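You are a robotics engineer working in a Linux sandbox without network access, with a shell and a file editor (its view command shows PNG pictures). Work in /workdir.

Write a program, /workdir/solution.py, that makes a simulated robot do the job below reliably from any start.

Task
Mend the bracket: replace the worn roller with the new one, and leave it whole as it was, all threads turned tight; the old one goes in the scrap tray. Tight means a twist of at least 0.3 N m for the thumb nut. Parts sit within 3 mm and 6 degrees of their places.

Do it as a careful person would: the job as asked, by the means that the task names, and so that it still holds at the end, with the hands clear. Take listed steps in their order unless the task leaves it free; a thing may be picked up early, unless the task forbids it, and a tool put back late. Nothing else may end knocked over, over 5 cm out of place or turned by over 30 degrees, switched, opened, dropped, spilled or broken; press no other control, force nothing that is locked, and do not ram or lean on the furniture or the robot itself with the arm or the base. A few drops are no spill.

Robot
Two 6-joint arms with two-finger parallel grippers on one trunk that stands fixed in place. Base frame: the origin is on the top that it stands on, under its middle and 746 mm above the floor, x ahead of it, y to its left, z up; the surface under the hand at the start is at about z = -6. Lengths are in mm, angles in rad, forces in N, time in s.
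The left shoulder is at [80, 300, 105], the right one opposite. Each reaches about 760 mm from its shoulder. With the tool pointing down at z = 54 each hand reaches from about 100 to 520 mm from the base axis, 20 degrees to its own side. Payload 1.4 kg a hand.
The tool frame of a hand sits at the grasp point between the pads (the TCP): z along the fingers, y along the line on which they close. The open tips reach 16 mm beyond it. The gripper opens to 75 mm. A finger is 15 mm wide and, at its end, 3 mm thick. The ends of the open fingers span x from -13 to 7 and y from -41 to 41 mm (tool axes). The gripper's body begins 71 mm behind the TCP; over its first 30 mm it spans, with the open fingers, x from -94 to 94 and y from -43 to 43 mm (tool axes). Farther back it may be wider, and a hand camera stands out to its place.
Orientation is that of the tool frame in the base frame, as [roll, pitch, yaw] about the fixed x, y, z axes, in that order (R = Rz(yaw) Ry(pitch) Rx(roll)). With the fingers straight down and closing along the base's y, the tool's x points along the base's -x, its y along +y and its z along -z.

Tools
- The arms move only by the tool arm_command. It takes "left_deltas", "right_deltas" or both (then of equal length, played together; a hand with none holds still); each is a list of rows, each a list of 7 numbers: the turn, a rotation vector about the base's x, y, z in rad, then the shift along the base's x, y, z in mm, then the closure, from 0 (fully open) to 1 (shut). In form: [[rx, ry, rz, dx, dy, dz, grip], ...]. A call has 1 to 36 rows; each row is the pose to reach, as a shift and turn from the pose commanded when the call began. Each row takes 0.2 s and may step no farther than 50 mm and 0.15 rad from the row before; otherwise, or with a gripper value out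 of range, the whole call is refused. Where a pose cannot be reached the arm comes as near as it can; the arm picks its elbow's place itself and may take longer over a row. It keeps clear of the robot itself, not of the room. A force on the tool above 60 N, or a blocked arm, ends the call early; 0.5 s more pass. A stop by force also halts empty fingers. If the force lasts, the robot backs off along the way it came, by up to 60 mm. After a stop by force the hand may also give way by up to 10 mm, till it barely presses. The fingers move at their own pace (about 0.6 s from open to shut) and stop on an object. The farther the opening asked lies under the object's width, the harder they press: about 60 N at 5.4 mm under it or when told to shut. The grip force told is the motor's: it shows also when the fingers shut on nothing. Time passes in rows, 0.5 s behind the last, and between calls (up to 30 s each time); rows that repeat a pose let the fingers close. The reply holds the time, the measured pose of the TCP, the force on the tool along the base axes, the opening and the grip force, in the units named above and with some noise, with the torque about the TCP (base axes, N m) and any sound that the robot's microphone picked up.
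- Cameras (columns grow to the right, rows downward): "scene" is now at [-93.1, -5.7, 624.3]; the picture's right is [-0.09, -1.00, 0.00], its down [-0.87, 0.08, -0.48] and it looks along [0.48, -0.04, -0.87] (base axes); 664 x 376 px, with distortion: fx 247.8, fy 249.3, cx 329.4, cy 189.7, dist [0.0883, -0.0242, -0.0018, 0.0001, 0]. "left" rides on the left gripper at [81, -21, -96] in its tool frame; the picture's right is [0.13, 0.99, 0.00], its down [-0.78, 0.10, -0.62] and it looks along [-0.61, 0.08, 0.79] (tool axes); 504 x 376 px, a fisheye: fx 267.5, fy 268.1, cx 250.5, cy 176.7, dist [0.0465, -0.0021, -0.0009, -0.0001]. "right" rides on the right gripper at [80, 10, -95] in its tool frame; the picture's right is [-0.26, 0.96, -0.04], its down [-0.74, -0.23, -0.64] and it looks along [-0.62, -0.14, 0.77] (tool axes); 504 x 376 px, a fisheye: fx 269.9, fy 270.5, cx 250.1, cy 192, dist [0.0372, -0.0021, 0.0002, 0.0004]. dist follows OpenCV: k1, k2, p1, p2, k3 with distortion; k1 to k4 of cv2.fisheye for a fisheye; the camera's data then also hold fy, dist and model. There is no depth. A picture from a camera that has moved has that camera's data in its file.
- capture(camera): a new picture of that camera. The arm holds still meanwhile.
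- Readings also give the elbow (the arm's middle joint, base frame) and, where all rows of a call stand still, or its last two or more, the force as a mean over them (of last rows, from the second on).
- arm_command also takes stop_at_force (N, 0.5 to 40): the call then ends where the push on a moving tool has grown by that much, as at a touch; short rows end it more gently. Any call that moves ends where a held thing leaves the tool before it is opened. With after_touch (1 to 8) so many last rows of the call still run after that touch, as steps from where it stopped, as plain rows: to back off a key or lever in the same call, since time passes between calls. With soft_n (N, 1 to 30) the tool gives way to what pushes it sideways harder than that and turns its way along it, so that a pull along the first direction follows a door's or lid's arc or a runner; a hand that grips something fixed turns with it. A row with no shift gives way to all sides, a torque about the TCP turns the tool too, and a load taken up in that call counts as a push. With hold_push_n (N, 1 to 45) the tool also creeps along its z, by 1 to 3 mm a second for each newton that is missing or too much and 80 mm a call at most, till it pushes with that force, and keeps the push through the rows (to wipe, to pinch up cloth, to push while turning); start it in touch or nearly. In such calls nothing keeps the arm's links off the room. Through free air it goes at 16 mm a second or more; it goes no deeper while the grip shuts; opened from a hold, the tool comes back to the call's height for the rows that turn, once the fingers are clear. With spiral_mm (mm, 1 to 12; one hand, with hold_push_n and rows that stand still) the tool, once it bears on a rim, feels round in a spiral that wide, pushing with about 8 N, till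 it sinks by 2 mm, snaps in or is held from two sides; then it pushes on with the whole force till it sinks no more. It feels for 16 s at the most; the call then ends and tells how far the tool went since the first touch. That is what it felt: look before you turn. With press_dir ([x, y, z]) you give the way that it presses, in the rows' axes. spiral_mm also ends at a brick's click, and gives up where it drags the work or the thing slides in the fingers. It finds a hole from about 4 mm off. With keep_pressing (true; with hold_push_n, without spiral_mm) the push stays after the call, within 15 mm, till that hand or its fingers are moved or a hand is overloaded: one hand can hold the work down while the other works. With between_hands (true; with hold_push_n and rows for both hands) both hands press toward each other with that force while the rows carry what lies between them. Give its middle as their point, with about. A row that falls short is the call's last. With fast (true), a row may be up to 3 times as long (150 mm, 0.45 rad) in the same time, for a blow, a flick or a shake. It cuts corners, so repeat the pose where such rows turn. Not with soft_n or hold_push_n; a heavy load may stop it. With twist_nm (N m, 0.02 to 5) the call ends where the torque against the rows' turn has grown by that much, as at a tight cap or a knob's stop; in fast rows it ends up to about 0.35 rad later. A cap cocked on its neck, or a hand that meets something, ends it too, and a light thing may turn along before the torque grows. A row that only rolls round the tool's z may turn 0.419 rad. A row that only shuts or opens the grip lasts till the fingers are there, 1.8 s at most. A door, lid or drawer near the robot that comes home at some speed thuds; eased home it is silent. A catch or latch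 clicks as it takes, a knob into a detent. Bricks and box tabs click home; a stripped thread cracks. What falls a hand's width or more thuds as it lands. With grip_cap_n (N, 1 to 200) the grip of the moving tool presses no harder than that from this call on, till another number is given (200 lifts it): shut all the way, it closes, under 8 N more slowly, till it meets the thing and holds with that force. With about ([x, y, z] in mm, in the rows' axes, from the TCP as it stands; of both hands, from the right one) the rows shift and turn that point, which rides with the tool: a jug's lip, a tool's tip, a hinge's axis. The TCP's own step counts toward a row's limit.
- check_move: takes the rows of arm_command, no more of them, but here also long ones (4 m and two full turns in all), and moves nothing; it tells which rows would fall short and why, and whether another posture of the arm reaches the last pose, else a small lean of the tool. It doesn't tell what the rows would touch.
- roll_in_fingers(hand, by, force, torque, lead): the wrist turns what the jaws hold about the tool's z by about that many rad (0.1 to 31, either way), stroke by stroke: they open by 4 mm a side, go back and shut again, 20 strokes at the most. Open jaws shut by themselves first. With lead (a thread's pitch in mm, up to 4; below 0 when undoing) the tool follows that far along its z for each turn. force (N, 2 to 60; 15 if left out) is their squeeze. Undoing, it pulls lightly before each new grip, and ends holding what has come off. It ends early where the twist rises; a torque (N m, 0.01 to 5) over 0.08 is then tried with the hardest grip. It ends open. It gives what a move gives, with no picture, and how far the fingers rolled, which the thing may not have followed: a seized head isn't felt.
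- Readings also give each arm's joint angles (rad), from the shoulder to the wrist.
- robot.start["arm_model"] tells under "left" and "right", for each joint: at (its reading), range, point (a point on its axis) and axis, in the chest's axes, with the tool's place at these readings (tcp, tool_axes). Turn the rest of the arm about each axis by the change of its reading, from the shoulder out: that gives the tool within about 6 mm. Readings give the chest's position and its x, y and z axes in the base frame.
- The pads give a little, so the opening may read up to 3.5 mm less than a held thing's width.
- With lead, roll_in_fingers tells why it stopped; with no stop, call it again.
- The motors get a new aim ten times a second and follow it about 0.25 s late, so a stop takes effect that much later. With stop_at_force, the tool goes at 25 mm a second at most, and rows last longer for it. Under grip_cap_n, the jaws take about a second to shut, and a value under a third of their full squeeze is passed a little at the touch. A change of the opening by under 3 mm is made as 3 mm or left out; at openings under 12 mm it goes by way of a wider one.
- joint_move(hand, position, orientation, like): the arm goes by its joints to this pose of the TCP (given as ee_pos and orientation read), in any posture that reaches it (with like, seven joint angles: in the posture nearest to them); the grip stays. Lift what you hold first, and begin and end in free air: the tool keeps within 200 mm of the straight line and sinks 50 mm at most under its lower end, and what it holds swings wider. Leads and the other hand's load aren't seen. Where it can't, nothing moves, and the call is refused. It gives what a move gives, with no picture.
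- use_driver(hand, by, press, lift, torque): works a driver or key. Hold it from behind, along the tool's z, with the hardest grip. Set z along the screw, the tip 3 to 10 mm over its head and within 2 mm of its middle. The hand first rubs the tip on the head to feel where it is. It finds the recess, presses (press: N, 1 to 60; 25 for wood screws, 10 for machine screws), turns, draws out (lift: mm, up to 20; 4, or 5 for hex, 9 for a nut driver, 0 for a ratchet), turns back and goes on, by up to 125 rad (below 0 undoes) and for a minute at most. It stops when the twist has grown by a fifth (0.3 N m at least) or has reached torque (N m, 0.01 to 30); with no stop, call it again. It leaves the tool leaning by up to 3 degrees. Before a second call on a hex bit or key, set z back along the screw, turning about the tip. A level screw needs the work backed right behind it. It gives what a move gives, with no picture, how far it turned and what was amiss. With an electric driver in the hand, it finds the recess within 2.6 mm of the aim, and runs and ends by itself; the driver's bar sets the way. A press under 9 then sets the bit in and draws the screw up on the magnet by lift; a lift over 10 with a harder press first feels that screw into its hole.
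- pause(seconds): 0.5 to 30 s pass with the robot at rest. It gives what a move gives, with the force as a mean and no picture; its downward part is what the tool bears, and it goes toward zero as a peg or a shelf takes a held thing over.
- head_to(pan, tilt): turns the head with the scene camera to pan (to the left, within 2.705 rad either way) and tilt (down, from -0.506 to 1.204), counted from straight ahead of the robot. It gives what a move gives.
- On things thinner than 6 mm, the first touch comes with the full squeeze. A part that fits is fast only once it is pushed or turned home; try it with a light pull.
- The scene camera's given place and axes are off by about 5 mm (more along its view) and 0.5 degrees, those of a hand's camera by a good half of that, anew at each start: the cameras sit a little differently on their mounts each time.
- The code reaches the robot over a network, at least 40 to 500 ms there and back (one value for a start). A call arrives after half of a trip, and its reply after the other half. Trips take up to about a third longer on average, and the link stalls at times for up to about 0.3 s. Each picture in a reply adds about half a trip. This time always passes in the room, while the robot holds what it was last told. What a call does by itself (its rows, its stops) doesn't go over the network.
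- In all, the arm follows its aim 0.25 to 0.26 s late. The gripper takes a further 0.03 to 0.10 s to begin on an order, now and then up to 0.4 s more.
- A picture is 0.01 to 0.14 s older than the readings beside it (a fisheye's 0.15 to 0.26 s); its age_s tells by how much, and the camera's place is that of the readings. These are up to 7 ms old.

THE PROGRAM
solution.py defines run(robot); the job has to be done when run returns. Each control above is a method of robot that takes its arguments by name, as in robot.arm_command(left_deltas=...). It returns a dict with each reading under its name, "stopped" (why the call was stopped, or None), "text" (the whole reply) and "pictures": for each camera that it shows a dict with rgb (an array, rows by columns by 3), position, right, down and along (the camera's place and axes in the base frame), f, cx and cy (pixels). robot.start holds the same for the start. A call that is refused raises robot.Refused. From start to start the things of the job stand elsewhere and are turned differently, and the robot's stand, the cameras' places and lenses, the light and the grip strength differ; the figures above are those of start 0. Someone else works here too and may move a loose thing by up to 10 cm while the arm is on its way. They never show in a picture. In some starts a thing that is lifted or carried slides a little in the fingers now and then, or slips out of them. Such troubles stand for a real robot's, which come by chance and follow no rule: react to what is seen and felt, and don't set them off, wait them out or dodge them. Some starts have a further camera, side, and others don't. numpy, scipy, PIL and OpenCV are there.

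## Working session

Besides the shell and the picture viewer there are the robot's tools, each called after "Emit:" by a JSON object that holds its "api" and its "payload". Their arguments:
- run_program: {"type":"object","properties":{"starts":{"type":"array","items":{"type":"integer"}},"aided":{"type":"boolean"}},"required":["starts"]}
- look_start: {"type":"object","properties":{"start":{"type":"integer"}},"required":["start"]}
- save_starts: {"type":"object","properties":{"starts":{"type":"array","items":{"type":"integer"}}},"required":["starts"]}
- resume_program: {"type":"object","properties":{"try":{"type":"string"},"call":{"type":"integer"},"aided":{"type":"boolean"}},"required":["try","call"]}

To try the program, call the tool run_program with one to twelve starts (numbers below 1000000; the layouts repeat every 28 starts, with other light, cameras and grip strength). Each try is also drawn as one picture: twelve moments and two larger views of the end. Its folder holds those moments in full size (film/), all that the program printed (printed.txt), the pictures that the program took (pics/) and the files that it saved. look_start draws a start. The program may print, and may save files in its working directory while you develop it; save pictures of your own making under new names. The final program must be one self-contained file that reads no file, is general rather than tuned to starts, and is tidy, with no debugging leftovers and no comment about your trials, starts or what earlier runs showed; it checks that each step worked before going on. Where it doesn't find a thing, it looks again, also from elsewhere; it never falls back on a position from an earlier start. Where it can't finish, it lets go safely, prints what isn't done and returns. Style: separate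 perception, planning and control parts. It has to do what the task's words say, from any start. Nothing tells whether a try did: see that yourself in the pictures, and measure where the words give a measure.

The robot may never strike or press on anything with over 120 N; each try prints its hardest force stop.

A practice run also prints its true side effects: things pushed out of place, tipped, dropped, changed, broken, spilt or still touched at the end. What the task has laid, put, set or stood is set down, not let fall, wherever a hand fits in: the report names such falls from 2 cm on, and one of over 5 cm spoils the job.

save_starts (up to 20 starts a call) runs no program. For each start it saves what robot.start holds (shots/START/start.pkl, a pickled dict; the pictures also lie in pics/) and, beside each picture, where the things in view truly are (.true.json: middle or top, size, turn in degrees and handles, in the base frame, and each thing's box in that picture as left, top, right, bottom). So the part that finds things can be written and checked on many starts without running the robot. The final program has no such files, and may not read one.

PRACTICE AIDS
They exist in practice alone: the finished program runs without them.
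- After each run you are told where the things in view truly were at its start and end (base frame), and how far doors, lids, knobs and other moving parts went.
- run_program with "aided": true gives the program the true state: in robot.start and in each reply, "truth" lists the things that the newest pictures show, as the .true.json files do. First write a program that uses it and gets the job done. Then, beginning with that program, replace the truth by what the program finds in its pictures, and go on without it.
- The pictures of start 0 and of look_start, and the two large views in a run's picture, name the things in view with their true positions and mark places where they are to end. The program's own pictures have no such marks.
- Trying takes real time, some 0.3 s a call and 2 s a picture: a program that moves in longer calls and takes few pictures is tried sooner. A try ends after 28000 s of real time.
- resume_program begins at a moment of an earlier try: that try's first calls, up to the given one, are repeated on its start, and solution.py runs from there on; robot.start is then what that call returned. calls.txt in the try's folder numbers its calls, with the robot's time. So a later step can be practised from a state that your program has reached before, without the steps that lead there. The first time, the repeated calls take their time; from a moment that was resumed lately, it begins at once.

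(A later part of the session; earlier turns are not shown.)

```bash
cd /workdir && cat src/m_arm.py
```

```text
# ======================================================================================
# Control: one arm
# ======================================================================================

class Arm:
    """Moves one hand to true poses and keeps track of what its motors were last told."""

    ROW_SHIFT, ROW_TURN, ROWS = 40.0, 0.14, 36
    JOINT_MARGIN = 0.025
    STIFFNESS = np.array([80.0, 80.0, 80.0, 10.0, 10.0, 5.0])  # N m / rad

    def __init__(self, robot, side, calibration):
        self.robot, self.side, self.calibration = robot, side, calibration
        self.chain = calibration.chains[side]
        self.foot = self.chain.foot
        self.stated_mount = inv(self.chain.rest_tool) @ stated_pose(robot.start["pictures"][side])
        self._read(robot.start)
        self.aim, self.asked_opening = self.angles, self.opening
        self.goal, self.trim, self.usual_trim = self.tool, np.zeros(6), np.zeros(6)
        self.rest, self.swing_radius = drawn_in(self, 0.0), DRAWN_IN
        self.load, self.sounds, self.other = None, "", None

    def _read(self, reply):
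        def reading(name):
            return reply[f"{self.side}_{name}"]
        pose = pose_of(reading("ee_pos"), Rotation.from_euler("xyz", reading("orientation")).as_rotvec())
        coarse = np.array(reading("joint angles"))[JOINTS]
        fine = self.chain.inverse(pose, coarse)
        self.angles = coarse if fine is None else fine
        self.opening, self.text = reading("opening"), reply["text"]
        self.force, self.torque = np.array(reading("ft_force")), np.array(reading("torque"))

    @property
    def tool(self):
        return self.calibration.tool(self.side, self.angles)

    def picture(self):
        picture = self.robot.capture(camera=self.side)["pictures"][self.side]
        self.angles = self.chain.inverse(stated_pose(picture) @ inv(self.stated_mount), self.angles)
        return picture

    def reach(self, tool):
        """Joint readings for a true tool pose, leant outward about the fingertips as far as the wrist needs."""
        axis = np.cross(along(bearing(tips_of(tool) - self.foot)), UP)
        lean, angles = 0.0, None
        while lean < 1.3:
            angles = self.calibration.angles_for(self.side, turned(tool, axis * lean, tips_of(tool)), angles)
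            excess = 0.3 if angles is None else angles[3] - self.chain.limits[3, 1] + self.JOINT_MARGIN
            if excess < 0.003:
                return angles
            lean += excess / 3
        raise Trouble("a pose is out of the arm's reach")

    def misfit(self, tool):
        """By how much a pose would take a joint too near to its limit."""
        angles = self.calibration.angles_for(self.side, tool)
        return 9.0 if angles is None else max(0.0, 2 * self.JOINT_MARGIN - self.chain.slack(angles))

    def _accepts(self, tools, others=()):
        rows = self._rows(map(self.reach, tools)) | (self.other._rows(map(self.other.reach, others)) if others else {})
        return "every row is in reach" in self.robot.check_move(**rows)["text"]

    def may_go(self, *tools):
        """Whether the robot takes these poses to be clear of itself."""
        return self._accepts(tools)

    def may_go_beside(self, rest, tools, other_tool):
        """The same, once the other hand has gone to a pose while this one waits at a rest."""
        other = self.other
        route = [other.goal] + other.arc(other.overhead(other.goal), other.overhead(other_tool))[::4] + [other_tool]
        return self._accepts([rest] * len(route) + tools, route + [other_tool] * len(tools))

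    def balls(self, tool=None, opening=None):
        """Centres and radii of balls that cover the hand and the arm, as they are or with the tool at a pose."""
        angles = self.angles if tool is None else self.reach(tool)
        centres, radii = hand_balls(opening or self.opening, self.calibration.mounts[self.side])
        pivots = self.chain.forward(angles)[1]
        links = np.vstack([np.linspace(a, b, 9) for a, b in zip(pivots[:3], pivots[1:])])
        return (np.vstack([apply(self.calibration.tool(self.side, angles), centres), links]),
                np.r_[radii, np.full(len(links), 42.0)])

    def _rows(self, steps):
        origin = self.chain.forward(self.aim)[0]
        closure = float(np.clip(1 - self.asked_opening / FULL_OPENING, 0, 1))
        poses = [self.chain.forward(angles)[0] for angles in steps]
        return {f"{self.side}_deltas": [np.r_[turn_between(origin, pose), (pose - origin)[:3, 3], closure].tolist()
                                        for pose in poses]}

    def play(self, stops, **options):
        """Goes through a list of joint readings, a row or more for each. Tells whether a twist ended it."""
        steps, pace = [self.aim], 2.2 if options.get("fast") else 1
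        for angles in stops:
            for count in itertools.count(1):
                between = np.linspace(steps[-1], angles, count + 1)
                poses = [self.chain.forward(a)[0] for a in between]
                moves = np.array([six_of(inv(a) @ b) for a, b in zip(poses, poses[1:])]).reshape(-1, 2, 3)
                if (norm(moves, axis=2) / pace <= [self.ROW_SHIFT, self.ROW_TURN]).all():
                    break
            steps += list(between[1:])
        for first in range(1, len(steps), self.ROWS):
            batch = steps[first:first + self.ROWS]
            reply = self.robot.arm_command(**self._rows(batch), **options)
            self._read(reply)
            self.other._read(reply)
            if reply["stopped"]:  # a stop leaves both hands commanded to where they are
                self.other.aim = self.other.angles
            self.sounds += "".join(line for line in self.text.splitlines() if line.startswith("heard"))
            self.calibration.arm_moved(self.side)
            cut = reply["stopped"] or "out of reach" * ("out of reach" in self.text)
            self.aim = self.angles if cut else batch[-1]
            if cut:
                self.goal = self.tool
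            if self.load and ("left the tool" in cut or self.opening < self.load.kind.width * self.calibration.size - 7):
                raise Trouble(f"the {self.let_go().name} slipped out of the fingers")
            if cut:
                if "twist" in cut or "torque" in cut:
                    return True
                raise Trouble(f"the {self.side} arm was cut short: {cut}")
        return False

    def follow(self, tools, opening=None, **options):
        self.asked_opening = self.asked_opening if opening is None else opening
        stops = [self.reach(pose_of(self.trim[:3]) @ turned(tool, self.trim[3:], tips_of(tool))) for tool in tools]
        self.goal = tools[-1]
        return self.play(stops, **options)

    @staticmethod
    def line(start, end, step):
        shift, turn = tips_of(end) - tips_of(start), turn_between(start, end)
        count = int(max(norm(shift) / step, norm(turn) / 0.12)) + 1
        return [pose_of(shift * share) @ turned(start, turn * share, tips_of(start))
                for share in np.linspace(0, 1, count + 1)[1:]]

    def arc(self, start, end):
        """A way round the arm's foot, drawn in for a wide swing, that keeps the wrist's roll in its range."""
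        def polar(tool):
            tips = tips_of(tool) - self.foot
            swing, heading = bearing(tips), heading_of(tool)
            slant = rotation(-UP * swing) @ turn_between(hand_pose(tips, heading), tool)
            return np.r_[norm(tips[:2]), swing, tips[2], wrap(heading - swing), slant]
        corners = [polar(start), polar(end)]
        if abs(corners[1][1] - corners[0][1]) > 0.45:
            radius = max(self.swing_radius, 240 * bool(self.load and not self.load.kind.is_round))
            corners[1:1] = [np.r_[min(corner[0], radius), corner[1:4], corner[4:] / 3] for corner in corners]
        tools = []
        for first, last in zip(corners, corners[1:]):
            change = last - first
            count = np.ceil(max(norm(change[:3] * [1, max(first[0], last[0]), 1]) / 28,
                                norm([change[1] + change[3], *change[4:]]) / 0.125))
            for radius, swing, height, roll, *slant in np.linspace(first, last, int(count) + 1)[1:]:
                tips = self.foot + along(swing) * radius + UP * height
                tools.append(turned(hand_pose(tips, swing + roll), rotation(UP * swing) @ slant, tips))
        return tools

    def move(self, tool, step=10.0, opening=None):
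        """Goes straight to a pose, by about step mm a row."""
        self.trim = (self.trim + self.usual_trim) / 2
        self.follow(self.line(self.goal, tool, step), opening)

    def overhead(self, tool):
        """The pose straight above this one at which the hand and its load pass over the bracket."""
        lowest = tips_of(tool)[2] if not self.load else min(tips_of(tool)[2], (tool @ self.load.grip)[2, 3])
        return raised(tool, max(0.0, CARRY - lowest))

    def travel(self, tool, opening=None):
        """Goes up, across and down to a pose."""
        up, over = self.overhead(self.goal), self.overhead(tool)
        if opening is not None and (up - self.goal)[2, 3] > 30:
            self.move(up, 20)
        self.trim = self.usual_trim
        self.follow(self.line(self.goal, up, 20) + self.arc(up, over) + self.line(over, tool, 18) + [tool], opening)
        self.settle(8.0)

    def settle(self, tolerance, lever=0.0):
        """Trims the command till the hand rests near its goal. A lever makes its attitude count as well."""
        goal = self.calibration.tool(self.side, self.reach(self.goal))
        limit = np.array([4, 4, 6, 0.02, 0.02, 0.02])
        for last in (False, False, False, True):
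            miss = np.r_[tips_of(goal) - tips_of(self.tool), turn_between(self.tool, goal)]
            self.usual_trim = 0.8 * self.usual_trim + 0.2 * np.clip(self.trim + miss, -limit, limit)
            if last or norm(miss * [1, 1, 0.8, lever / 3, lever / 3, lever]) < tolerance:
                break
            self.trim = np.clip(self.trim + 0.7 * miss, -2 * limit, 2 * limit)
            self.follow([self.goal])
        if norm(miss[:3]) > 10:
            self.goal = self.tool
            raise Trouble(f"something is in the {self.side} hand's way")

    def lead_for(self, force, torque=(0, 0, 0)):
        """How far the motors' aim must lead the soft joints for the fingertips to exert a force and a torque."""
        tool, pivots, axes = self.chain.forward(self.angles)
        return (axes * (np.cross(tips_of(tool) - pivots, force) / 1000 + torque)).sum(1) / self.STIFFNESS

    def shut(self, squeeze):
        self.asked_opening = 0.0
        for _ in range(1 if squeeze >= 8 else 5):  # the jaws close slowly for a light grip
            before = self.opening
            self.play([self.aim], grip_cap_n=squeeze)
            if self.opening > before - 0.6:
                break

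    def open(self, opening):
        self.asked_opening = opening
        self.play([self.aim])

    def let_go(self):
        part, self.load = self.load, None
        part.holder = None
        self.open(part.kind.width + 12)
        return part
```

```bash
cd /workdir && cat src/a_geometry.py src/b_shapes.py src/c_parts.py
```

```text
"""Replaces the worn roller of a dryer roller bracket.

Lengths are in mm and angles in rad. The world frame lies close to the robot's base frame, with the
table top at z = 0. Poses are 4 x 4 matrices.
"""
import contextlib
import copy
import functools
import itertools

import cv2
import numpy as np
from scipy import ndimage
from scipy.spatial.distance import cdist
from scipy.spatial.transform import Rotation

# ======================================================================================
# Geometry
# ======================================================================================

UP = np.array([0.0, 0.0, 1.0])
norm = np.linalg.norm
inv = np.linalg.inv


class Trouble(Exception):
    """A step has not worked."""


def score_of(option):
    return option[0]


def wrap(angle):
    return (angle + np.pi) % (2 * np.pi) - np.pi


def bearing(vector):
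    return np.arctan2(vector[1], vector[0])


def along(angle):
    return np.array([np.cos(angle), np.sin(angle), 0.0])


def rotation(vector):
    return cv2.Rodrigues(np.asarray(vector, float))[0]


def pose_of(shift=(0, 0, 0), turn=(0, 0, 0)):
    pose = np.eye(4)
    pose[:3, :3], pose[:3, 3] = rotation(turn), shift
    return pose


def flat_pose(x, y, yaw=0.0, z=0.0):
    return pose_of((x, y, z), (0, 0, yaw))


def nudge(six):
    return pose_of(six[:3], six[3:])


def six_of(pose):
    return np.r_[pose[:3, 3], Rotation.from_matrix(pose[:3, :3]).as_rotvec()]


def apply(pose, points):
    return np.asarray(points, float) @ pose[:3, :3].T + pose[:3, 3]


def raised(pose, height):
    return pose_of(UP * height) @ pose


def turned(pose, turn, pivot):
    return pose_of(pivot, turn) @ pose_of(-pivot) @ pose


def turn_between(start, end):
    return Rotation.from_matrix(end[:3, :3] @ start[:3, :3].T).as_rotvec()


def yaw_of(pose):
    return bearing(pose[:3, 0])


def tilt_of(pose):
    return np.arccos(np.clip(pose[2, 2], -1, 1))


def jacobian(function, x, step=1e-5):
    here = function(x)
    return np.stack([(function(x + step * e) - here) / step for e in np.eye(len(x))], -1)


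def spread(*sigmas):
    return np.diag(np.square(np.array(sigmas, float)))


# ======================================================================================
# Perception: the shapes of the things, at their nominal size
# ======================================================================================

# The way in which the colour changes from just outside an outline to just inside it.
RED, GREEN, DARK_GREEN, BLUE = (1, -0.6, -0.4), (-0.7, 1, -0.3), (-0.95, 0.75, -0.35), (-0.8, -0.2, 1)
YELLOW, LIGHT, DARK = (0.55, 0.45, -1), (0.45, 0.55, 0.7), (-0.58, -0.58, -0.58)
EITHER = (0, 0, 0)


class Solid:
    """An upright profile of (radius, height) pairs, swept round a point or a core rectangle.

    With a single pair it is a flat mark. Without a tint it only hides what lies behind it.
    """

    def __init__(self, profile, tint, at=(0, 0), core=(0, 0), gap=3.0):
        self.profile, self.tint = np.array(profile, float), tint
        self.at, self.core = np.array(at, float), np.array(core, float)
        self.is_mark = len(profile) == 1
        self.radius = self.profile[:, 0].max()
        steps = max(3, round(self.radius * np.pi / 2 / gap)) if self.radius > 0 else 0
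        angles = (np.arange(4 * steps) + 0.5) * np.pi / 2 / max(steps, 1)
        normals = [(np.cos(a), np.sin(a)) for a in angles]
        corners = [np.sign(n) for n in normals]
        for axis, order in ((0, 1), (1, -1)):
            count = round(self.core[axis] / gap * 1.2)
            for side in (1, -1):
                corners += [((2 * k + 1) / count - 1, side)[::order] for k in range(count)]
                normals += [(0, side)[::order]] * count
        self.corners = np.array(corners)
        self.normals = np.c_[normals, np.zeros(len(normals))]

    def outline(self, eye):
        """Edge points with their tangents and outward ways, and which of them the eye sees."""
        out = self.normals
        foot = np.c_[self.corners * self.core + self.at, np.zeros(len(out))]
        rise = np.diff(self.profile, axis=0)
        faces = np.vstack([[0, -1], rise[:, ::-1] * [1, -1] / norm(rise, axis=1)[:, None], [0, 1]])
        pieces = []
        for (radius, height), below, above in zip(self.profile, faces, faces[1:]):
            points = foot + radius * out + height * UP
            sight = np.c_[((eye - points) * out).sum(1), eye[2] - points[:, 2]]
            seen = sight[:, 1] > 0 if self.is_mark else (sight @ below) * (sight @ above) < 0
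            slant = (1, 0) if self.is_mark else below + above
            pieces.append((points, np.cross(UP, out), slant[0] * out + slant[1] * UP, seen))
        if not self.core.any():
            toward = eye[:2] - self.at
            for (radius, height), (wider, higher) in zip(self.profile, rise):
                cosine = (radius + wider * (eye[2] - height) / higher) / max(norm(toward), 1e-6)
                share = np.array([[0.2], [0.5], [0.8]])
                for side in (1, -1):
                    way = along(bearing(toward) + side * np.arccos(np.clip(cosine, -1, 1)))
                    slope = way * wider + UP * higher
                    points = np.r_[self.at, height] + way * radius + share * slope
                    pieces.append((points, np.tile(slope / higher, (3, 1)), np.tile(way, (3, 1)),
                                   np.full(3, abs(cosine) < 0.9 and higher > 4)))
        return [np.concatenate(column) for column in zip(*pieces)]

    def hides(self, eye, points, margin):
        """Which of the points lie behind this solid."""
        sight = eye - points
        climb = np.where(np.abs(sight[:, 2]) < 1e-6, 1e-6, sight[:, 2])
        ends = np.sort(np.clip((self.profile[[0, -1], 1:] - points[:, 2]) / climb, 0.003, 1), axis=0)
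        shares = ends[0] + np.linspace(0, 1, 9)[:, None] * (ends[1] - ends[0])
        off = points[:, :2] + shares[..., None] * sight[:, :2] - self.at
        distance = norm(np.maximum(np.abs(off) - self.core, 0), axis=2).min(0)
        return (distance < self.radius + margin) & (ends[1] > ends[0])

    def distance(self, points):
        aside = norm(np.maximum(np.abs(points[..., :2] - self.at) - self.core, 0), axis=-1) - self.radius
        above = np.maximum(points[..., 2] - self.profile[-1, 1], self.profile[0, 1] - points[..., 2])
        return np.hypot(np.maximum(aside, 0), np.maximum(above, 0))

    def untinted(self):
        twin = copy.copy(self)
        twin.tint = None if self.tint is None else EITHER
        return twin


def gap_to(model, size, points):
    """How far each point is from the nearest solid of a model, a list of (solids, world pose) pairs."""
    gap = np.full(points.shape[:-1], 1000.0)
    for solids, pose in model:
        local = apply(inv(pose), points) / size
        for solid in solids:
            if not solid.is_mark:
                gap = np.minimum(gap, solid.distance(local) * size)
    return gap


def drum(radius, low, high, bevel=0.0):
    if not bevel:
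        return [(radius, low), (radius, high)]
    return [(radius - bevel, low), (radius, low + bevel), (radius, high - bevel), (radius - bevel, high)]


def hole(radius, height, tint, at=(0, 0)):
    return Solid([(radius, height)], -np.array(tint), at, gap=1.8)


class Kind:
    """A sort of part: its solids from its underside up, where the fingertips go and how hard they squeeze."""

    def __init__(self, solids, colour, grip_height, squeeze, grip_x=0.0, holes=(0.0,)):
        self.solids, self.colour, self.squeeze, self.holes = solids, colour, squeeze, holes
        self.grip_point = np.array([grip_x, 0.0, grip_height])
        self.is_round = not solids[0].core.any()
        self.width = 2 * (solids[0].radius + solids[0].core[1])
        self.height = max(solid.profile[-1, 1] for solid in solids)
        rims = [solid.outline(1000 * UP)[0] for solid in solids]
        self.footprint = np.vstack(rims)[::4] * [1, 1, 0]


# The bracket's frame lies on the table under the middle of the plate; the idler sits on the post at -x.
POST_X, PIN_X, PULLEY_X = 95.0, -58.0, -15.9
PLATE_TOP, SHANK_TOP, PIN_TOP, POST_TOP = 15.45, 67.2, 86.3, 109.0
THREAD_PITCH, THREAD_LENGTH = 1.25, 6.3

POSTS = [Solid(drum(*section), None, (x, 0)) for x in (-POST_X, POST_X)
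         for section in ((11, PLATE_TOP, 24), (6, 24, SHANK_TOP), (4, SHANK_TOP, POST_TOP))]
PLATE = [Solid([(0, PLATE_TOP)], EITHER, core=(149.9, 59.9)),
         Solid([(0, PLATE_TOP)], EITHER, (0, -41.9), core=(50.2, 8.2)),
         Solid(drum(1, 0, PLATE_TOP - 0.5), None, core=(149, 59), gap=50),
         *(hole(3.4, PLATE_TOP, LIGHT, (x, y)) for x in (-138.4, 138.4) for y in (-42, 42)), *POSTS]

ROLLER = Kind([Solid(drum(27.75, 0, 24.2, 2), BLUE), hole(21.2, 24.2, BLUE)], BLUE, 14.0, 25)
WORN_ROLLER = Kind([Solid(drum(27.75, 0, 24.2, 2), DARK), hole(21.2, 24.2, DARK)], DARK, 14.0, 25)
RING = Kind([Solid(drum(14.65, 0, 8.1), YELLOW, gap=2)], YELLOW, 3.5, 40)
SPACER = Kind([Solid(drum(11.05, 0, 12.1), EITHER, gap=2)], LIGHT, 5.0, 20)
BRACE = Kind([Solid(drum(11.2, 0, 10), DARK, core=(100.7, 3.5)), Solid(drum(12, 10, 18.1), None, (POST_X, 0)),
              hole(4.5, 10, LIGHT, (-POST_X, 0)), hole(4.5, 18.1, LIGHT, (POST_X, 0)),
              Solid([(2.8, 17)], LIGHT, (PIN_X, 0), gap=1.2)], DARK, 2.5, 50, holes=(-POST_X, POST_X))
IDLER = Kind([Solid(drum(7.3, 0, 8), YELLOW, (-57.5, 0), core=(44.5, 5.55)), hole(3.55, 8, YELLOW, (PIN_X, 0)),
              hole(4.5, 8, YELLOW, (-POST_X, 0)), Solid(drum(21, 8.9, 31.4), LIGHT, (PULLEY_X, 0)),
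              Solid(drum(6.05, 31.4, 32.6), DARK, (PULLEY_X, 0), gap=2)], YELLOW, 3.3, 50, -70.0, (-POST_X, PIN_X))
BUSH = Kind([Solid(drum(11.45, 0, 8.8), DARK_GREEN, gap=2)], GREEN, 3.5, 5)  # rubber: a hard grip squashes its hole
NUT = Kind([Solid(drum(14.55, 5.8, 20, 1), RED, gap=2), hole(3.9, 20, RED), Solid(drum(9, 0, 5.8), None)],
           RED, 9.5, 20)

TRAY_FLOOR, TRAY_HEIGHT = 4.0, 27.0
TRAY = [Solid(drum(12, 0, TRAY_HEIGHT), None, core=(56, 46), gap=20)]

# What sits on a post from the bottom up, each with the height of its underside.
SEATS = {ROLLER: 23.8, WORN_ROLLER: 23.8, RING: 48.4, SPACER: 56.5, BRACE: 69.0, IDLER: 79.0, BUSH: 87.1, NUT: 96.0}
```

```bash
cd /workdir && cat src/g_scene.py src/h_plan.py
```

```text
# ======================================================================================
# Perception: where the things are
# ======================================================================================

UNSEATED = 0.01  # the rise of a part that is at its seat but not known to be home


class Part:
    """One part. It is held by an arm, on its post at some rise over its seat, lying at a pose, or lost."""

    def __init__(self, name, kind, post=0.0, rise=0.0):
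        self.name, self.kind, self.post, self.rise = name, kind, post, rise
        self.pose = self.holder = self.grip = self.first_grip = self.grip_doubt = None
        self.decoys = []

    @property
    def seated(self):
        return self.rise == 0 and not self.holder


class Scene:
    """What is known of the bracket, its parts, the tray and the table, and the looking that updates it."""

    def __init__(self, robot, calibration, arms):
        self.robot, self.calibration, self.arms = robot, calibration, arms
        self.parts = {(kind, post): Part(name, kind, post) for post in (-POST_X, POST_X) for name, kind in (
            ("retaining ring", RING), ("spacer", SPACER), ("bush", BUSH), ("thumb nut", NUT))}
        self.parts[BRACE, 0] = Part("axle brace", BRACE)
        self.parts[IDLER, 0] = Part("idler arm", IDLER)
        self.tray, self.bracket_found = None, False
        self.bare = np.zeros(GRID.shape[:2], bool)
        self.fixed_cameras = [name for name in robot.start["pictures"] if name not in calibration.chains]
        for arm in arms:
            mount, quality = find_mount(robot.start["pictures"][arm.side], arm.stated_mount, arm.opening)
            calibration.mounts[arm.side] = mount if quality > 0.5 else arm.stated_mount

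    @property
    def size(self):
        return self.calibration.size

    def on_bracket(self, x, z, y=0.0):
        return self.calibration.bracket @ pose_of(np.array([x, y, z]) * self.size)

    def seat(self, part):
        return self.on_bracket(part.post, SEATS[part.kind])

    def pose(self, part):
        if part.holder:
            return part.holder.tool @ part.grip
        return part.pose if part.rise is None else raised(self.seat(part), part.rise)

    def bracket_model(self, but=None):
        parts = [part for part in self.parts.values() if part.seated and part is not but]
        return [(PLATE, self.calibration.bracket)] + [(part.kind.solids, self.seat(part)) for part in parts]

    def loose_model(self, but=None, held=True):
        parts = [part for part in self.parts.values() if part is not but and not part.seated
                 and (held if part.holder else self.pose(part) is not None)]
        return [(part.kind.solids, self.pose(part)) for part in parts] + [(TRAY, self.tray)] * (self.tray is not None)

    def over_plate(self, point):
        return (np.abs(apply(inv(self.calibration.bracket), point)[:2]) < PLATE[0].core * self.size).all()

    def photo(self, arm, picture=None):
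        picture = picture or arm.picture()
        photo = Photo(picture, self.calibration.camera(arm.side, arm.angles))
        for corners in hand_pieces(arm.opening):
            photo.block(apply(arm.tool, corners), 3)
        for other in self.arms:
            if other is not arm:
                photo.block_balls(*other.balls())
        return photo

    def fixed_photos(self, pictures=None):
        for name in self.fixed_cameras:
            picture = (pictures or self.robot.capture(camera=name)["pictures"])[name]
            photo = Photo(picture, raised(stated_pose(picture), TABLE_UNDER_BASE))
            for arm in self.arms:
                photo.block_balls(*arm.balls())
            yield photo

    def find_bracket(self, photo, guesses=None, doubt=spread(5, 5, 15, 0.01, 0.01, 0.03)):
        """Looks for the bracket near some guesses, or for the whole of it anywhere in a photo."""
        best, found = 0.62, None
        back = inv(self.calibration.bracket)
        for guess in guesses or bracket_guesses(photo):
            model = [(solids, guess @ back @ pose) for solids, pose in self.bracket_model()]
            match = photo.match(model, self.size, doubt, good=0.7)
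            if match.quality > best and match.count > 150:
                pose = guess @ nudge(match.offset)
                best, found = match.quality, flat_pose(*photo.on_level(photo.pixels(pose[:3, 3]), 0)[:2], yaw_of(pose))
        if found is not None:
            self.calibration.place_bracket(found)
            self.bracket_found = True
        return found is not None

    def follow_bracket(self, photo):
        guesses = [self.calibration.bracket @ flat_pose(0, 0, yaw) for yaw in (0, -0.3, 0.3, -0.6, 0.6)]
        return self.find_bracket(photo, guesses, spread(45, 45, 8, 0.01, 0.01, 0.1))

    def look_at_bracket(self, arm, shifts=(1, 10, 50)):
        """Corrects the calibration by a picture of the bracket, which may have shifted. None if it isn't seen."""
        calibration, picture = self.calibration, arm.picture()
        photo = self.photo(arm, picture)
        sensitivity = calibration.sensitivity(arm.side, arm.angles)

        def doubt(shift):
            return sensitivity @ calibration.doubt @ sensitivity.T + spread(shift, shift, 0, 0, 0, shift / 200)

        def surprise(shift):
            return match.offset @ np.linalg.solve(doubt(shift), match.offset) + np.linalg.slogdet(doubt(shift))[1]
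        for shift in shifts:
            match = photo.match(self.bracket_model(), self.size, doubt(shift), self.loose_model(), good=0.75)
            if match.count * match.quality > 40 and match.quality > 0.6:
                calibration.loosen("bracket", min(shifts, key=surprise) * np.array([1, 1, 1 / 200]))
                calibration.learn(sensitivity, match)
                return self.photo(arm, picture)
        return None

    def name_rollers(self, photos):
        """Tells the worn roller from the sound one, whose tyre is blue, and adds them and the new one."""
        blueness = {}
        for post in (-POST_X, POST_X):
            middle, samples = self.on_bracket(post, SEATS[ROLLER] + ROLLER.height / 2)[:3, 3], []
            for photo in photos:
                ways = [along(bearing(photo.camera[:3, 3] - middle) + a) for a in np.linspace(-0.9, 0.9, 15)]
                points = middle + np.array(ways) * self.size * ROLLER.width / 2
                points = points[photo.unhidden(points, self.bracket_model(), self.size)]
                samples += list(np.log(photo.pick(photo.rgb, photo.pixels(points)) + 12) @ BLUE)
            blueness[post] = np.median(samples) if samples else np.nan
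        if not abs(blueness[POST_X] - blueness[-POST_X]) > 0.3:
            raise Trouble("the worn roller can't be told from the sound one")
        post = min(blueness, key=blueness.get)
        self.parts[ROLLER, -post] = Part("sound roller", ROLLER, -post)
        self.parts[ROLLER, post] = Part("new roller", ROLLER, post, rise=None)
        self.parts[WORN_ROLLER, post] = Part("worn roller", WORN_ROLLER, post)
        return post

    def chart_table(self, photo):
        """Adds the bare table top that a photo shows to the chart, and passes the photo on."""
        if self.bracket_found:
            beside = (np.abs(apply(inv(self.calibration.bracket), GRID)[..., :2]) - PLATE[0].core).max(-1)
            self.bare |= Overhead(photo, 0).plain((self.bare | (beside < 80)) & (beside > 10), 0.011) & (beside > 0)
        return photo

    def room(self):
        """For each cell, its distance from places that aren't known to be free of tall things; negative in them."""
        known = gap_to(self.bracket_model()[:1] + self.loose_model(held=False), self.size, GRID) < 25
        unknown = ndimage.binary_opening(~(self.bare | known), iterations=7)
        return ndimage.distance_transform_edt(~unknown, CELL) - ndimage.distance_transform_edt(unknown, CELL)

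    def is_free(self, kind, pose, photo):
        """Whether the table is still bare where a part is to lie. If not, the chart loses that place."""
        under = gap_to([(kind.solids, pose)], self.size, GRID) < 8
        points = GRID[under][photo.unhidden(GRID[under], self.bracket_model() + self.loose_model(), self.size, margin=7)]
        free = (~at_cells(Overhead(photo, 0).plain(self.bare, 0.024), points)).sum() < 12
        self.bare &= free | ~under
        return free

    def spot(self, part, photo):
        """Looks for a loose part in a photo, first where it lay last, and notes its pose."""
        kind, others = part.kind, self.bracket_model() + self.loose_model(but=part)

        def fit(guess, sideways, height, turn):
            doubt = spread(sideways, sideways, *((height, 0.002, 0.002, 1e-4) if kind.is_round else (2, 0.01, 0.01, turn)))
            match = photo.match([(kind.solids, guess)], self.size, doubt, others, good=0.85)
            pose = guess @ nudge(match.offset)
            credible = match.count > 0.9 * kind.width and abs(match.offset[2]) < 8
            return match.quality * credible, flat_pose(*pose[:2, 3], yaw_of(pose), pose[2, 3])

        fits = [(0, None)] if part.pose is None else [fit(part.pose, 4, 0.5, 0.03)]
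        if fits[0][0] < 0.72:
            room = self.room()
            for blob in Overhead(photo, kind.height / 2).blobs(kind.colour, kind.width):
                pixel = photo.pixels(blob.middle + UP * kind.height / 2)
                level = PLATE_TOP * self.size * self.over_plate(photo.on_level(pixel, PLATE_TOP + kind.height / 2))
                middle = photo.on_level(pixel, level + kind.height / 2)
                if photo.unhidden(middle[None], others, self.size)[0] and at_cells(room, middle) > -45 and \
                        all(norm(middle - decoy) > 25 for decoy in part.decoys):
                    for yaw in [0 if part.pose is None else yaw_of(part.pose)] if kind.is_round else [blob.yaw, blob.yaw + np.pi]:
                        guess = flat_pose(*middle[:2], yaw, level) @ flat_pose(*-kind.solids[0].at * self.size)
                        fits.append(fit(guess, 5 if kind.is_round else 12, 1, 0.08))
        quality, pose = max(fits, key=score_of)
        if quality > 0.65:
            part.pose = pose
        return quality > 0.65

    def spot_tray(self, photo):
        tray = find_tray(photo)
        self.tray = self.tray if tray is None else tray
        return tray is not None

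    def gauge(self, part, photo):
        """Measures how a held part sits in the fingers. Tells whether it was seen there."""
        model = [([solid.untinted() for solid in part.kind.solids], self.pose(part))]
        loose = spread(3, 0.5, 3, 0.01, 0.04, 1e-4 if part.kind.is_round else 0.015)
        match = photo.match(model, self.size, loose, good=0.85)
        if match.quality < 0.55 or match.offset[2] > 5 or norm(match.offset[:3]) > 12:
            return False
        expected = six_of(inv(part.grip) @ part.first_grip)
        surprise = match.offset - expected
        if surprise @ np.linalg.solve(part.grip_doubt + inv(match.information + inv(loose)), surprise) > 30:
            part.first_grip = part.grip = part.grip @ nudge(match.offset)
        else:
            firmness = inv(part.grip_doubt)
            part.grip = part.grip @ nudge(np.linalg.solve(match.information + firmness, match.pull + firmness @ expected))
        return True

    def height_over_seat(self, part, photo, guess=0.0):
        """How far a part that is on its post stands above its seat; None if it isn't seen there."""
        model = [(part.kind.solids, raised(self.seat(part), guess))]
        others = self.bracket_model(but=part)
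        match = photo.match(model, self.size, spread(0.4, 0.4, 4, 0.005, 0.005, 0.005), others)
        return guess + match.offset[2] if match.quality > 0.55 else None


# ======================================================================================
# Planning
# ======================================================================================

POINTING_DOWN = np.diag([-1.0, 1.0, -1.0, 1.0])
TO_TIPS = pose_of((0, 0, TIP))
HOVER = POST_TOP + 6  # the height of a part's underside when it is lined up with its post
CARRY = 130.0  # the height at which anything passes over the bracket
PRESS_OPENING = 14.0
DRAWN_IN = 190.0  # how far from its foot a hand swings where little room is known
SMALL_LEANS = (0.0, 0.08, 0.16, 0.24, 0.32, 0.4, 0.48, -0.12)
ALL_LEANS = SMALL_LEANS + (-0.3, 0.6, 0.7, 0.8)


def hand_pose(tips, heading, lean=0.0):
    """The tool's pose with its fingertips at a point, facing a heading, the fingers tipped ahead by lean."""
    return flat_pose(tips[0], tips[1], heading, tips[2]) @ pose_of(turn=(0, -lean, 0)) @ POINTING_DOWN @ inv(TO_TIPS)


def tips_of(tool):
    return tool[:3, 3] + TIP * tool[:3, 2]


def heading_of(tool):
    return bearing(np.cross(tool[:3, 1], UP))


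def drawn_in(arm, outward, radius=DRAWN_IN):
    """A pose high over the table and near the arm's foot, swung away from the other arm by an angle."""
    swing = outward * np.sign(arm.foot[1])
    return hand_pose(arm.foot + along(swing) * radius + UP * 180, swing)


def gap_between(balls, others):
    return (cdist(balls[0], others[0]) - balls[1][:, None] - others[1]).min()


def hand_balls(opening, mount):
    """Centres and radii of balls that fill the fingers, the gripper's body and its camera, in the tool frame."""
    balls = [(*mount[:3, 3] - 8 * mount[:3, 2], 24), (40, 0, -110, 22), (-44, 0, -135, 36), (-44, 0, -180, 40)]
    balls += [(x, y, -92, 21) for x in (-73, -44, -13) for y in (-28, 0, 28)]
    for z in (14, 7, -2, -12, -25, -40, -58):
        rear, front, inner, outer = (np.interp(-z, -FINGER[:, 4], column) for column in FINGER.T[:4])
        radius = max(2, (outer - inner) / 2)
        balls += [(x, side * (opening / 2 + outer - radius), z, radius)
                  for x in np.linspace(rear + radius, front - radius, 4) for side in (1, -1)]
    return np.array(balls)[:, :3], np.array(balls)[:, 3]


class Planner:
    """Chooses grasps, places to lay parts aside and a way to hold the plate down.

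    A grasp is the tool's pose in the part's frame.
    """

    def __init__(self, scene):
        self.scene = scene

    def worker_and_helper(self):
        posts = [self.scene.on_bracket(x, 0)[:3, 3] for x in (-POST_X, POST_X)]
        return sorted(self.scene.arms, key=lambda arm: max(norm(post - arm.foot) for post in posts))

    def bracket_views(self, arm):
        """Hand poses that show the bracket from several sides and with the wrist at several angles."""
        facing = bearing(self.scene.on_bracket(0, 0)[:3, 3] - arm.foot)
        for x, height, roll in ((0, 145, 0), (70, 150, -0.8), (60, 138, 0.7), (-70, 150, 1.1), (-80, 138, -0.6)):
            way = self.scene.on_bracket(x, 0)[:3, 3] - arm.foot
            beyond = max(0, norm(way) - 420)
            tips = arm.foot + way * np.clip(norm(way), 200, 420) / norm(way) + UP * height
            yield hand_pose(tips, facing + roll / (1 + beyond / 80), min(0.45, beyond / 300))

    def has_room(self, arm, outward, radius):
        """Whether the table is known to be free of tall things under the hand, at these swings and out to a radius."""
        points = [tips_of(drawn_in(arm, swing, far)) for swing in outward for far in range(200, int(radius) + 120, 20)]
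        return at_cells(self.scene.room(), np.array(points)).min() > 0

    def swing_radius(self, arm):
        return next((radius for radius in (290, 240) if self.has_room(arm, np.linspace(-1.1, 0, 23), radius)), DRAWN_IN)

    def table_views(self, arm, radius):
        for outward in (-1.2, -0.4, 0.4, 1.2) if radius == DRAWN_IN else (0.7, 0.0, -0.7):
            if (radius == DRAWN_IN and outward < 1) or outward == 0 or self.has_room(arm, [outward], radius):
                yield drawn_in(arm, outward, radius)

    def clearance(self, arm, tool, opening, but=None):
        """How far the hand stays from the table and the things on it."""
        centres, radii = hand_balls(opening, self.scene.calibration.mounts[arm.side])
        centres = apply(tool, centres)
        model = self.scene.bracket_model(but) + self.scene.loose_model(but, held=False)
        gaps = np.minimum(gap_to(model, self.scene.size, centres), np.where(radii > 10, centres[:, 2], 1000))
        return (gaps - radii).min()

    def grasp_of(self, kind, turn, lean):
        return hand_pose(kind.grip_point * self.scene.size + UP * 3 * abs(lean), turn, lean)

    @staticmethod
    def rolls(limit=1.8):
        return sorted(np.linspace(-limit, limit, 13), key=abs)

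    def turns(self, arm, kind, pose):
        """The headings, in a part's frame, from which it can be gripped."""
        if kind.is_round:
            return bearing(pose[:3, 3] - arm.foot) - yaw_of(pose) + np.array(self.rolls())
        return [np.pi, 0.0]

    def setting(self, arm, kind, grasp, pose, limit=1.8):
        """The pose, turned if the part is round, in which the arm best holds it there; and its misfit."""
        options = [pose]
        if kind.is_round:
            yaw = bearing(pose[:3, 3] - arm.foot) - heading_of(grasp)
            options = [flat_pose(*pose[:2, 3], yaw + roll, pose[2, 3]) for roll in self.rolls(limit)]
        best = (pose, np.inf)
        for option in options:
            best = min(best, (option, arm.misfit(option @ grasp)), key=lambda pair: pair[1])
            if best[1] == 0:
                break
        return best

    def post_grasp(self, arm, part):
        """A grasp with which a part can be drawn straight up off its post."""
        seat, hover = self.scene.seat(part), self.scene.on_bracket(part.post, HOVER)
        grasps = [self.grasp_of(part.kind, turn, lean) for lean in SMALL_LEANS
                  for turn in self.turns(arm, part.kind, seat)[:7]]
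        return min(grasps, key=lambda grasp: arm.misfit(hover @ grasp) + arm.misfit(seat @ grasp))

    def table_grasp(self, arm, part, leans, onward=None):
        """A free grasp on a loose part that also lets the arm hold it level at the onward pose, or None."""
        kind, opening = part.kind, min(FULL_OPENING, part.kind.width + 14)
        room = self.scene.room()
        options = []
        for lean in leans:
            for rank, turn in enumerate(self.turns(arm, kind, part.pose)):
                grasp = self.grasp_of(kind, turn, lean)
                if rank == 0 or not kind.is_round:
                    misfit = 0 if onward is None else self.setting(arm, kind, grasp, onward, 1.0)[1]
                tool = part.pose @ grasp
                crowding = max(0, 30 - at_cells(room, apply(tool, (-94, 0, -90))))
                clearance = self.clearance(arm, tool, opening, part)
                if misfit < 0.15 and clearance > 1:
                    options.append((20 * misfit + abs(lean) + rank / 40 + crowding / 100 + 1 / min(clearance, 12), grasp))
        for _, grasp in sorted(options, key=score_of):
            if arm.misfit(part.pose @ grasp) == 0 and arm.may_go(raised(part.pose @ grasp, 40), part.pose @ grasp):
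                return grasp
        return None

    def ways_to_turn(self, arm, nut):
        """Costs, pairs of a lean and of how far the hand rolls to either side, and the poses that these take."""
        seat, hover = self.scene.seat(nut), self.scene.on_bracket(nut.post, HOVER)
        facing = bearing(hover[:3, 3] - arm.foot) - yaw_of(hover)
        for sweep in (1.6, 1.3, 1.0, 0.7):
            options = []
            for lean in SMALL_LEANS:
                grasps = [self.grasp_of(NUT, facing + roll, lean) for roll in np.linspace(-sweep, sweep, 7)]
                cost = 800 * max(arm.misfit(hover @ grasp) for grasp in grasps) + 60 * abs(lean) + 40 / sweep
                options.append((cost, (lean, sweep), [pose @ grasp for grasp in grasps for pose in (hover, seat)]))
            yield min(options, key=score_of)

    def ways_to_pull(self, arm, part):
        """Costs, grasps with which to pull a part off, and the poses that these take."""
        seat, hover = self.scene.seat(part), self.scene.on_bracket(part.post, HOVER)
        for turn in self.turns(arm, part.kind, seat):
            grasps = [self.grasp_of(part.kind, turn, lean) for lean in SMALL_LEANS[:-1]]
            misfit, grasp = min(((arm.misfit(hover @ grasp), grasp) for grasp in grasps), key=score_of)
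            yield 300 * misfit, grasp, [raised(seat, rise) @ grasp for rise in (75, 50, 25, 0)]

    def parking(self, arm, part, taker, shunned=None):
        """A free place on the table for a held part, from where the taker can pick it up again."""
        scene, kind, grasp = self.scene, part.kind, inv(part.grip)
        bare, room = ndimage.distance_transform_edt(ndimage.binary_closing(scene.bare), CELL), scene.room()
        model = scene.bracket_model()[:1] + scene.loose_model(held=False)
        free = np.minimum(bare + 8, gap_to(model, scene.size, GRID))
        spots = GRID[::4, ::4][free[::4, ::4] > 22 + kind.width / 2]
        for hand in (arm, taker):
            way = spots - hand.foot
            spots = spots[(np.abs(norm(way, axis=1) - 315) < 125) & (way[:, 0] > 0)]
        costs = norm(spots - scene.on_bracket(part.post, 0)[:3, 3], axis=1) / 2
        costs += sum(2 * np.maximum(0, norm(spots - hand.foot, axis=1) - 300) for hand in (arm, taker))
        costs += 3 * np.maximum(0, 60 - at_cells(room, spots))
        if shunned is not None:
            costs -= norm(spots - shunned.foot, axis=1).clip(0, 650)
        for spot in spots[np.argsort(costs)]:
            for roll in self.rolls(1.5)[:5 if kind.is_round else None]:
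                yaw = bearing(spot - arm.foot) + roll - heading_of(grasp)
                pose = flat_pose(*spot[:2], yaw) @ flat_pose(-kind.grip_point[0] * scene.size, 0)
                tool = pose @ grasp
                if at_cells(free, apply(pose, kind.footprint * scene.size)).min() > 22 and \
                        at_cells(room, apply(tool, (-94, 0, -90))) > 10 and \
                        self.clearance(arm, tool, kind.width + 14, part) > 14 and \
                        arm.misfit(tool) == 0 and arm.may_go(raised(tool, 40), tool):
                    return pose
        raise Trouble(f"there is no free place for the {part.name}")

    def presses(self, arm, part):
        """Costs, poses in which the fingertips hold the plate down for work on a part, and their balls."""
        scene, room = self.scene, self.scene.room()
        obstacles = [(POSTS, scene.calibration.bracket)] + scene.bracket_model()[1:] + scene.loose_model()
        fingers = np.vstack(hand_pieces(PRESS_OPENING)[1:])
        hand, widths = hand_balls(PRESS_OPENING, scene.calibration.mounts[arm.side])
        places = {138: 0, 48: 8, 10: 11} if part.kind is RING else dict.fromkeys((138, 48, -48, -138), 0)
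        for x, y, veer, lean, roll in itertools.product(places, (-44, -34, 0, 34, 44), (-0.5, 0, 0.5),
                                                        (0.3, 0.5, 0.7, 0.85, 1.0), (-1.5, -0.8, 0, 0.8, 1.5)):
            point = scene.on_bracket(x * np.sign(part.post), PLATE_TOP, y)[:3, 3]
            tool = hand_pose(point, bearing(point - arm.foot) + veer, lean) @ flat_pose(0, 0, roll)
            tool = pose_of(point - min(apply(tool, fingers), key=lambda corner: corner[2])) @ tool
            centres = apply(tool, hand)
            over_plate = np.where(widths > 10, centres[:, 2] - point[2], 1000)
            clearance = (np.minimum(gap_to(obstacles, scene.size, centres), over_plate) - widths).min()
            if clearance > 5 and arm.misfit(tool) == 0:
                centres, radii = arm.balls(tool, PRESS_OPENING)
                crowding = (radii - at_cells(room, centres))[norm(centres - point, axis=1) < 250].max()
                cost = places[x] + abs(y) / 8 + 10 * abs(veer) + 3 * abs(roll) + 25 * lean
                yield cost + max(0, crowding) / 3 + 2 * max(0, 14 - clearance), tool, (centres, radii)

    def hold(self, worker, helper, part):
        """A way to work on a part, with the worker's rest and poses and the pose in which the helper presses."""
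        def balls(arm, tools, opening=FULL_OPENING):
            return [np.concatenate(column) for column in zip(*(arm.balls(tool, opening) for tool in tools))]

        @functools.cache
        def route(number, outward):
            rest, tools = drawn_in(worker, outward), ways[number][2]
            return balls(worker, [tool for end in (0, -1) for tool in worker.arc(rest, worker.overhead(tools[end]))[::2]])
        ways = list((self.ways_to_turn if part.kind is NUT else self.ways_to_pull)(worker, part))
        presses, options = list(self.presses(helper, part)), []
        for number, (cost, _, tools) in enumerate(ways):
            at_work = balls(worker, tools)
            gaps = [gap_between(at_work, pressing) for _, _, pressing in presses]
            options += [(cost + more + max(0, 30 - gap), number, press, pressing)
                        for gap, (more, press, pressing) in zip(gaps, presses) if gap > 8]
        for _, number, press, pressing in sorted(options, key=score_of):
            for outward in (0.0, 0.4, 0.8):
                rest = drawn_in(worker, outward)
                way, tools, above = *ways[number][1:], [raised(press, CARRY), raised(press, CARRY / 2)]
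                if gap_between(route(number, outward), pressing) > 8 and \
                        gap_between(worker.balls(rest), balls(helper, above)) > 30 and \
                        worker.may_go_beside(rest, tools, raised(press, 8)):
                    return way, rest, tools, press
        raise Trouble("the plate can't be held down")
```

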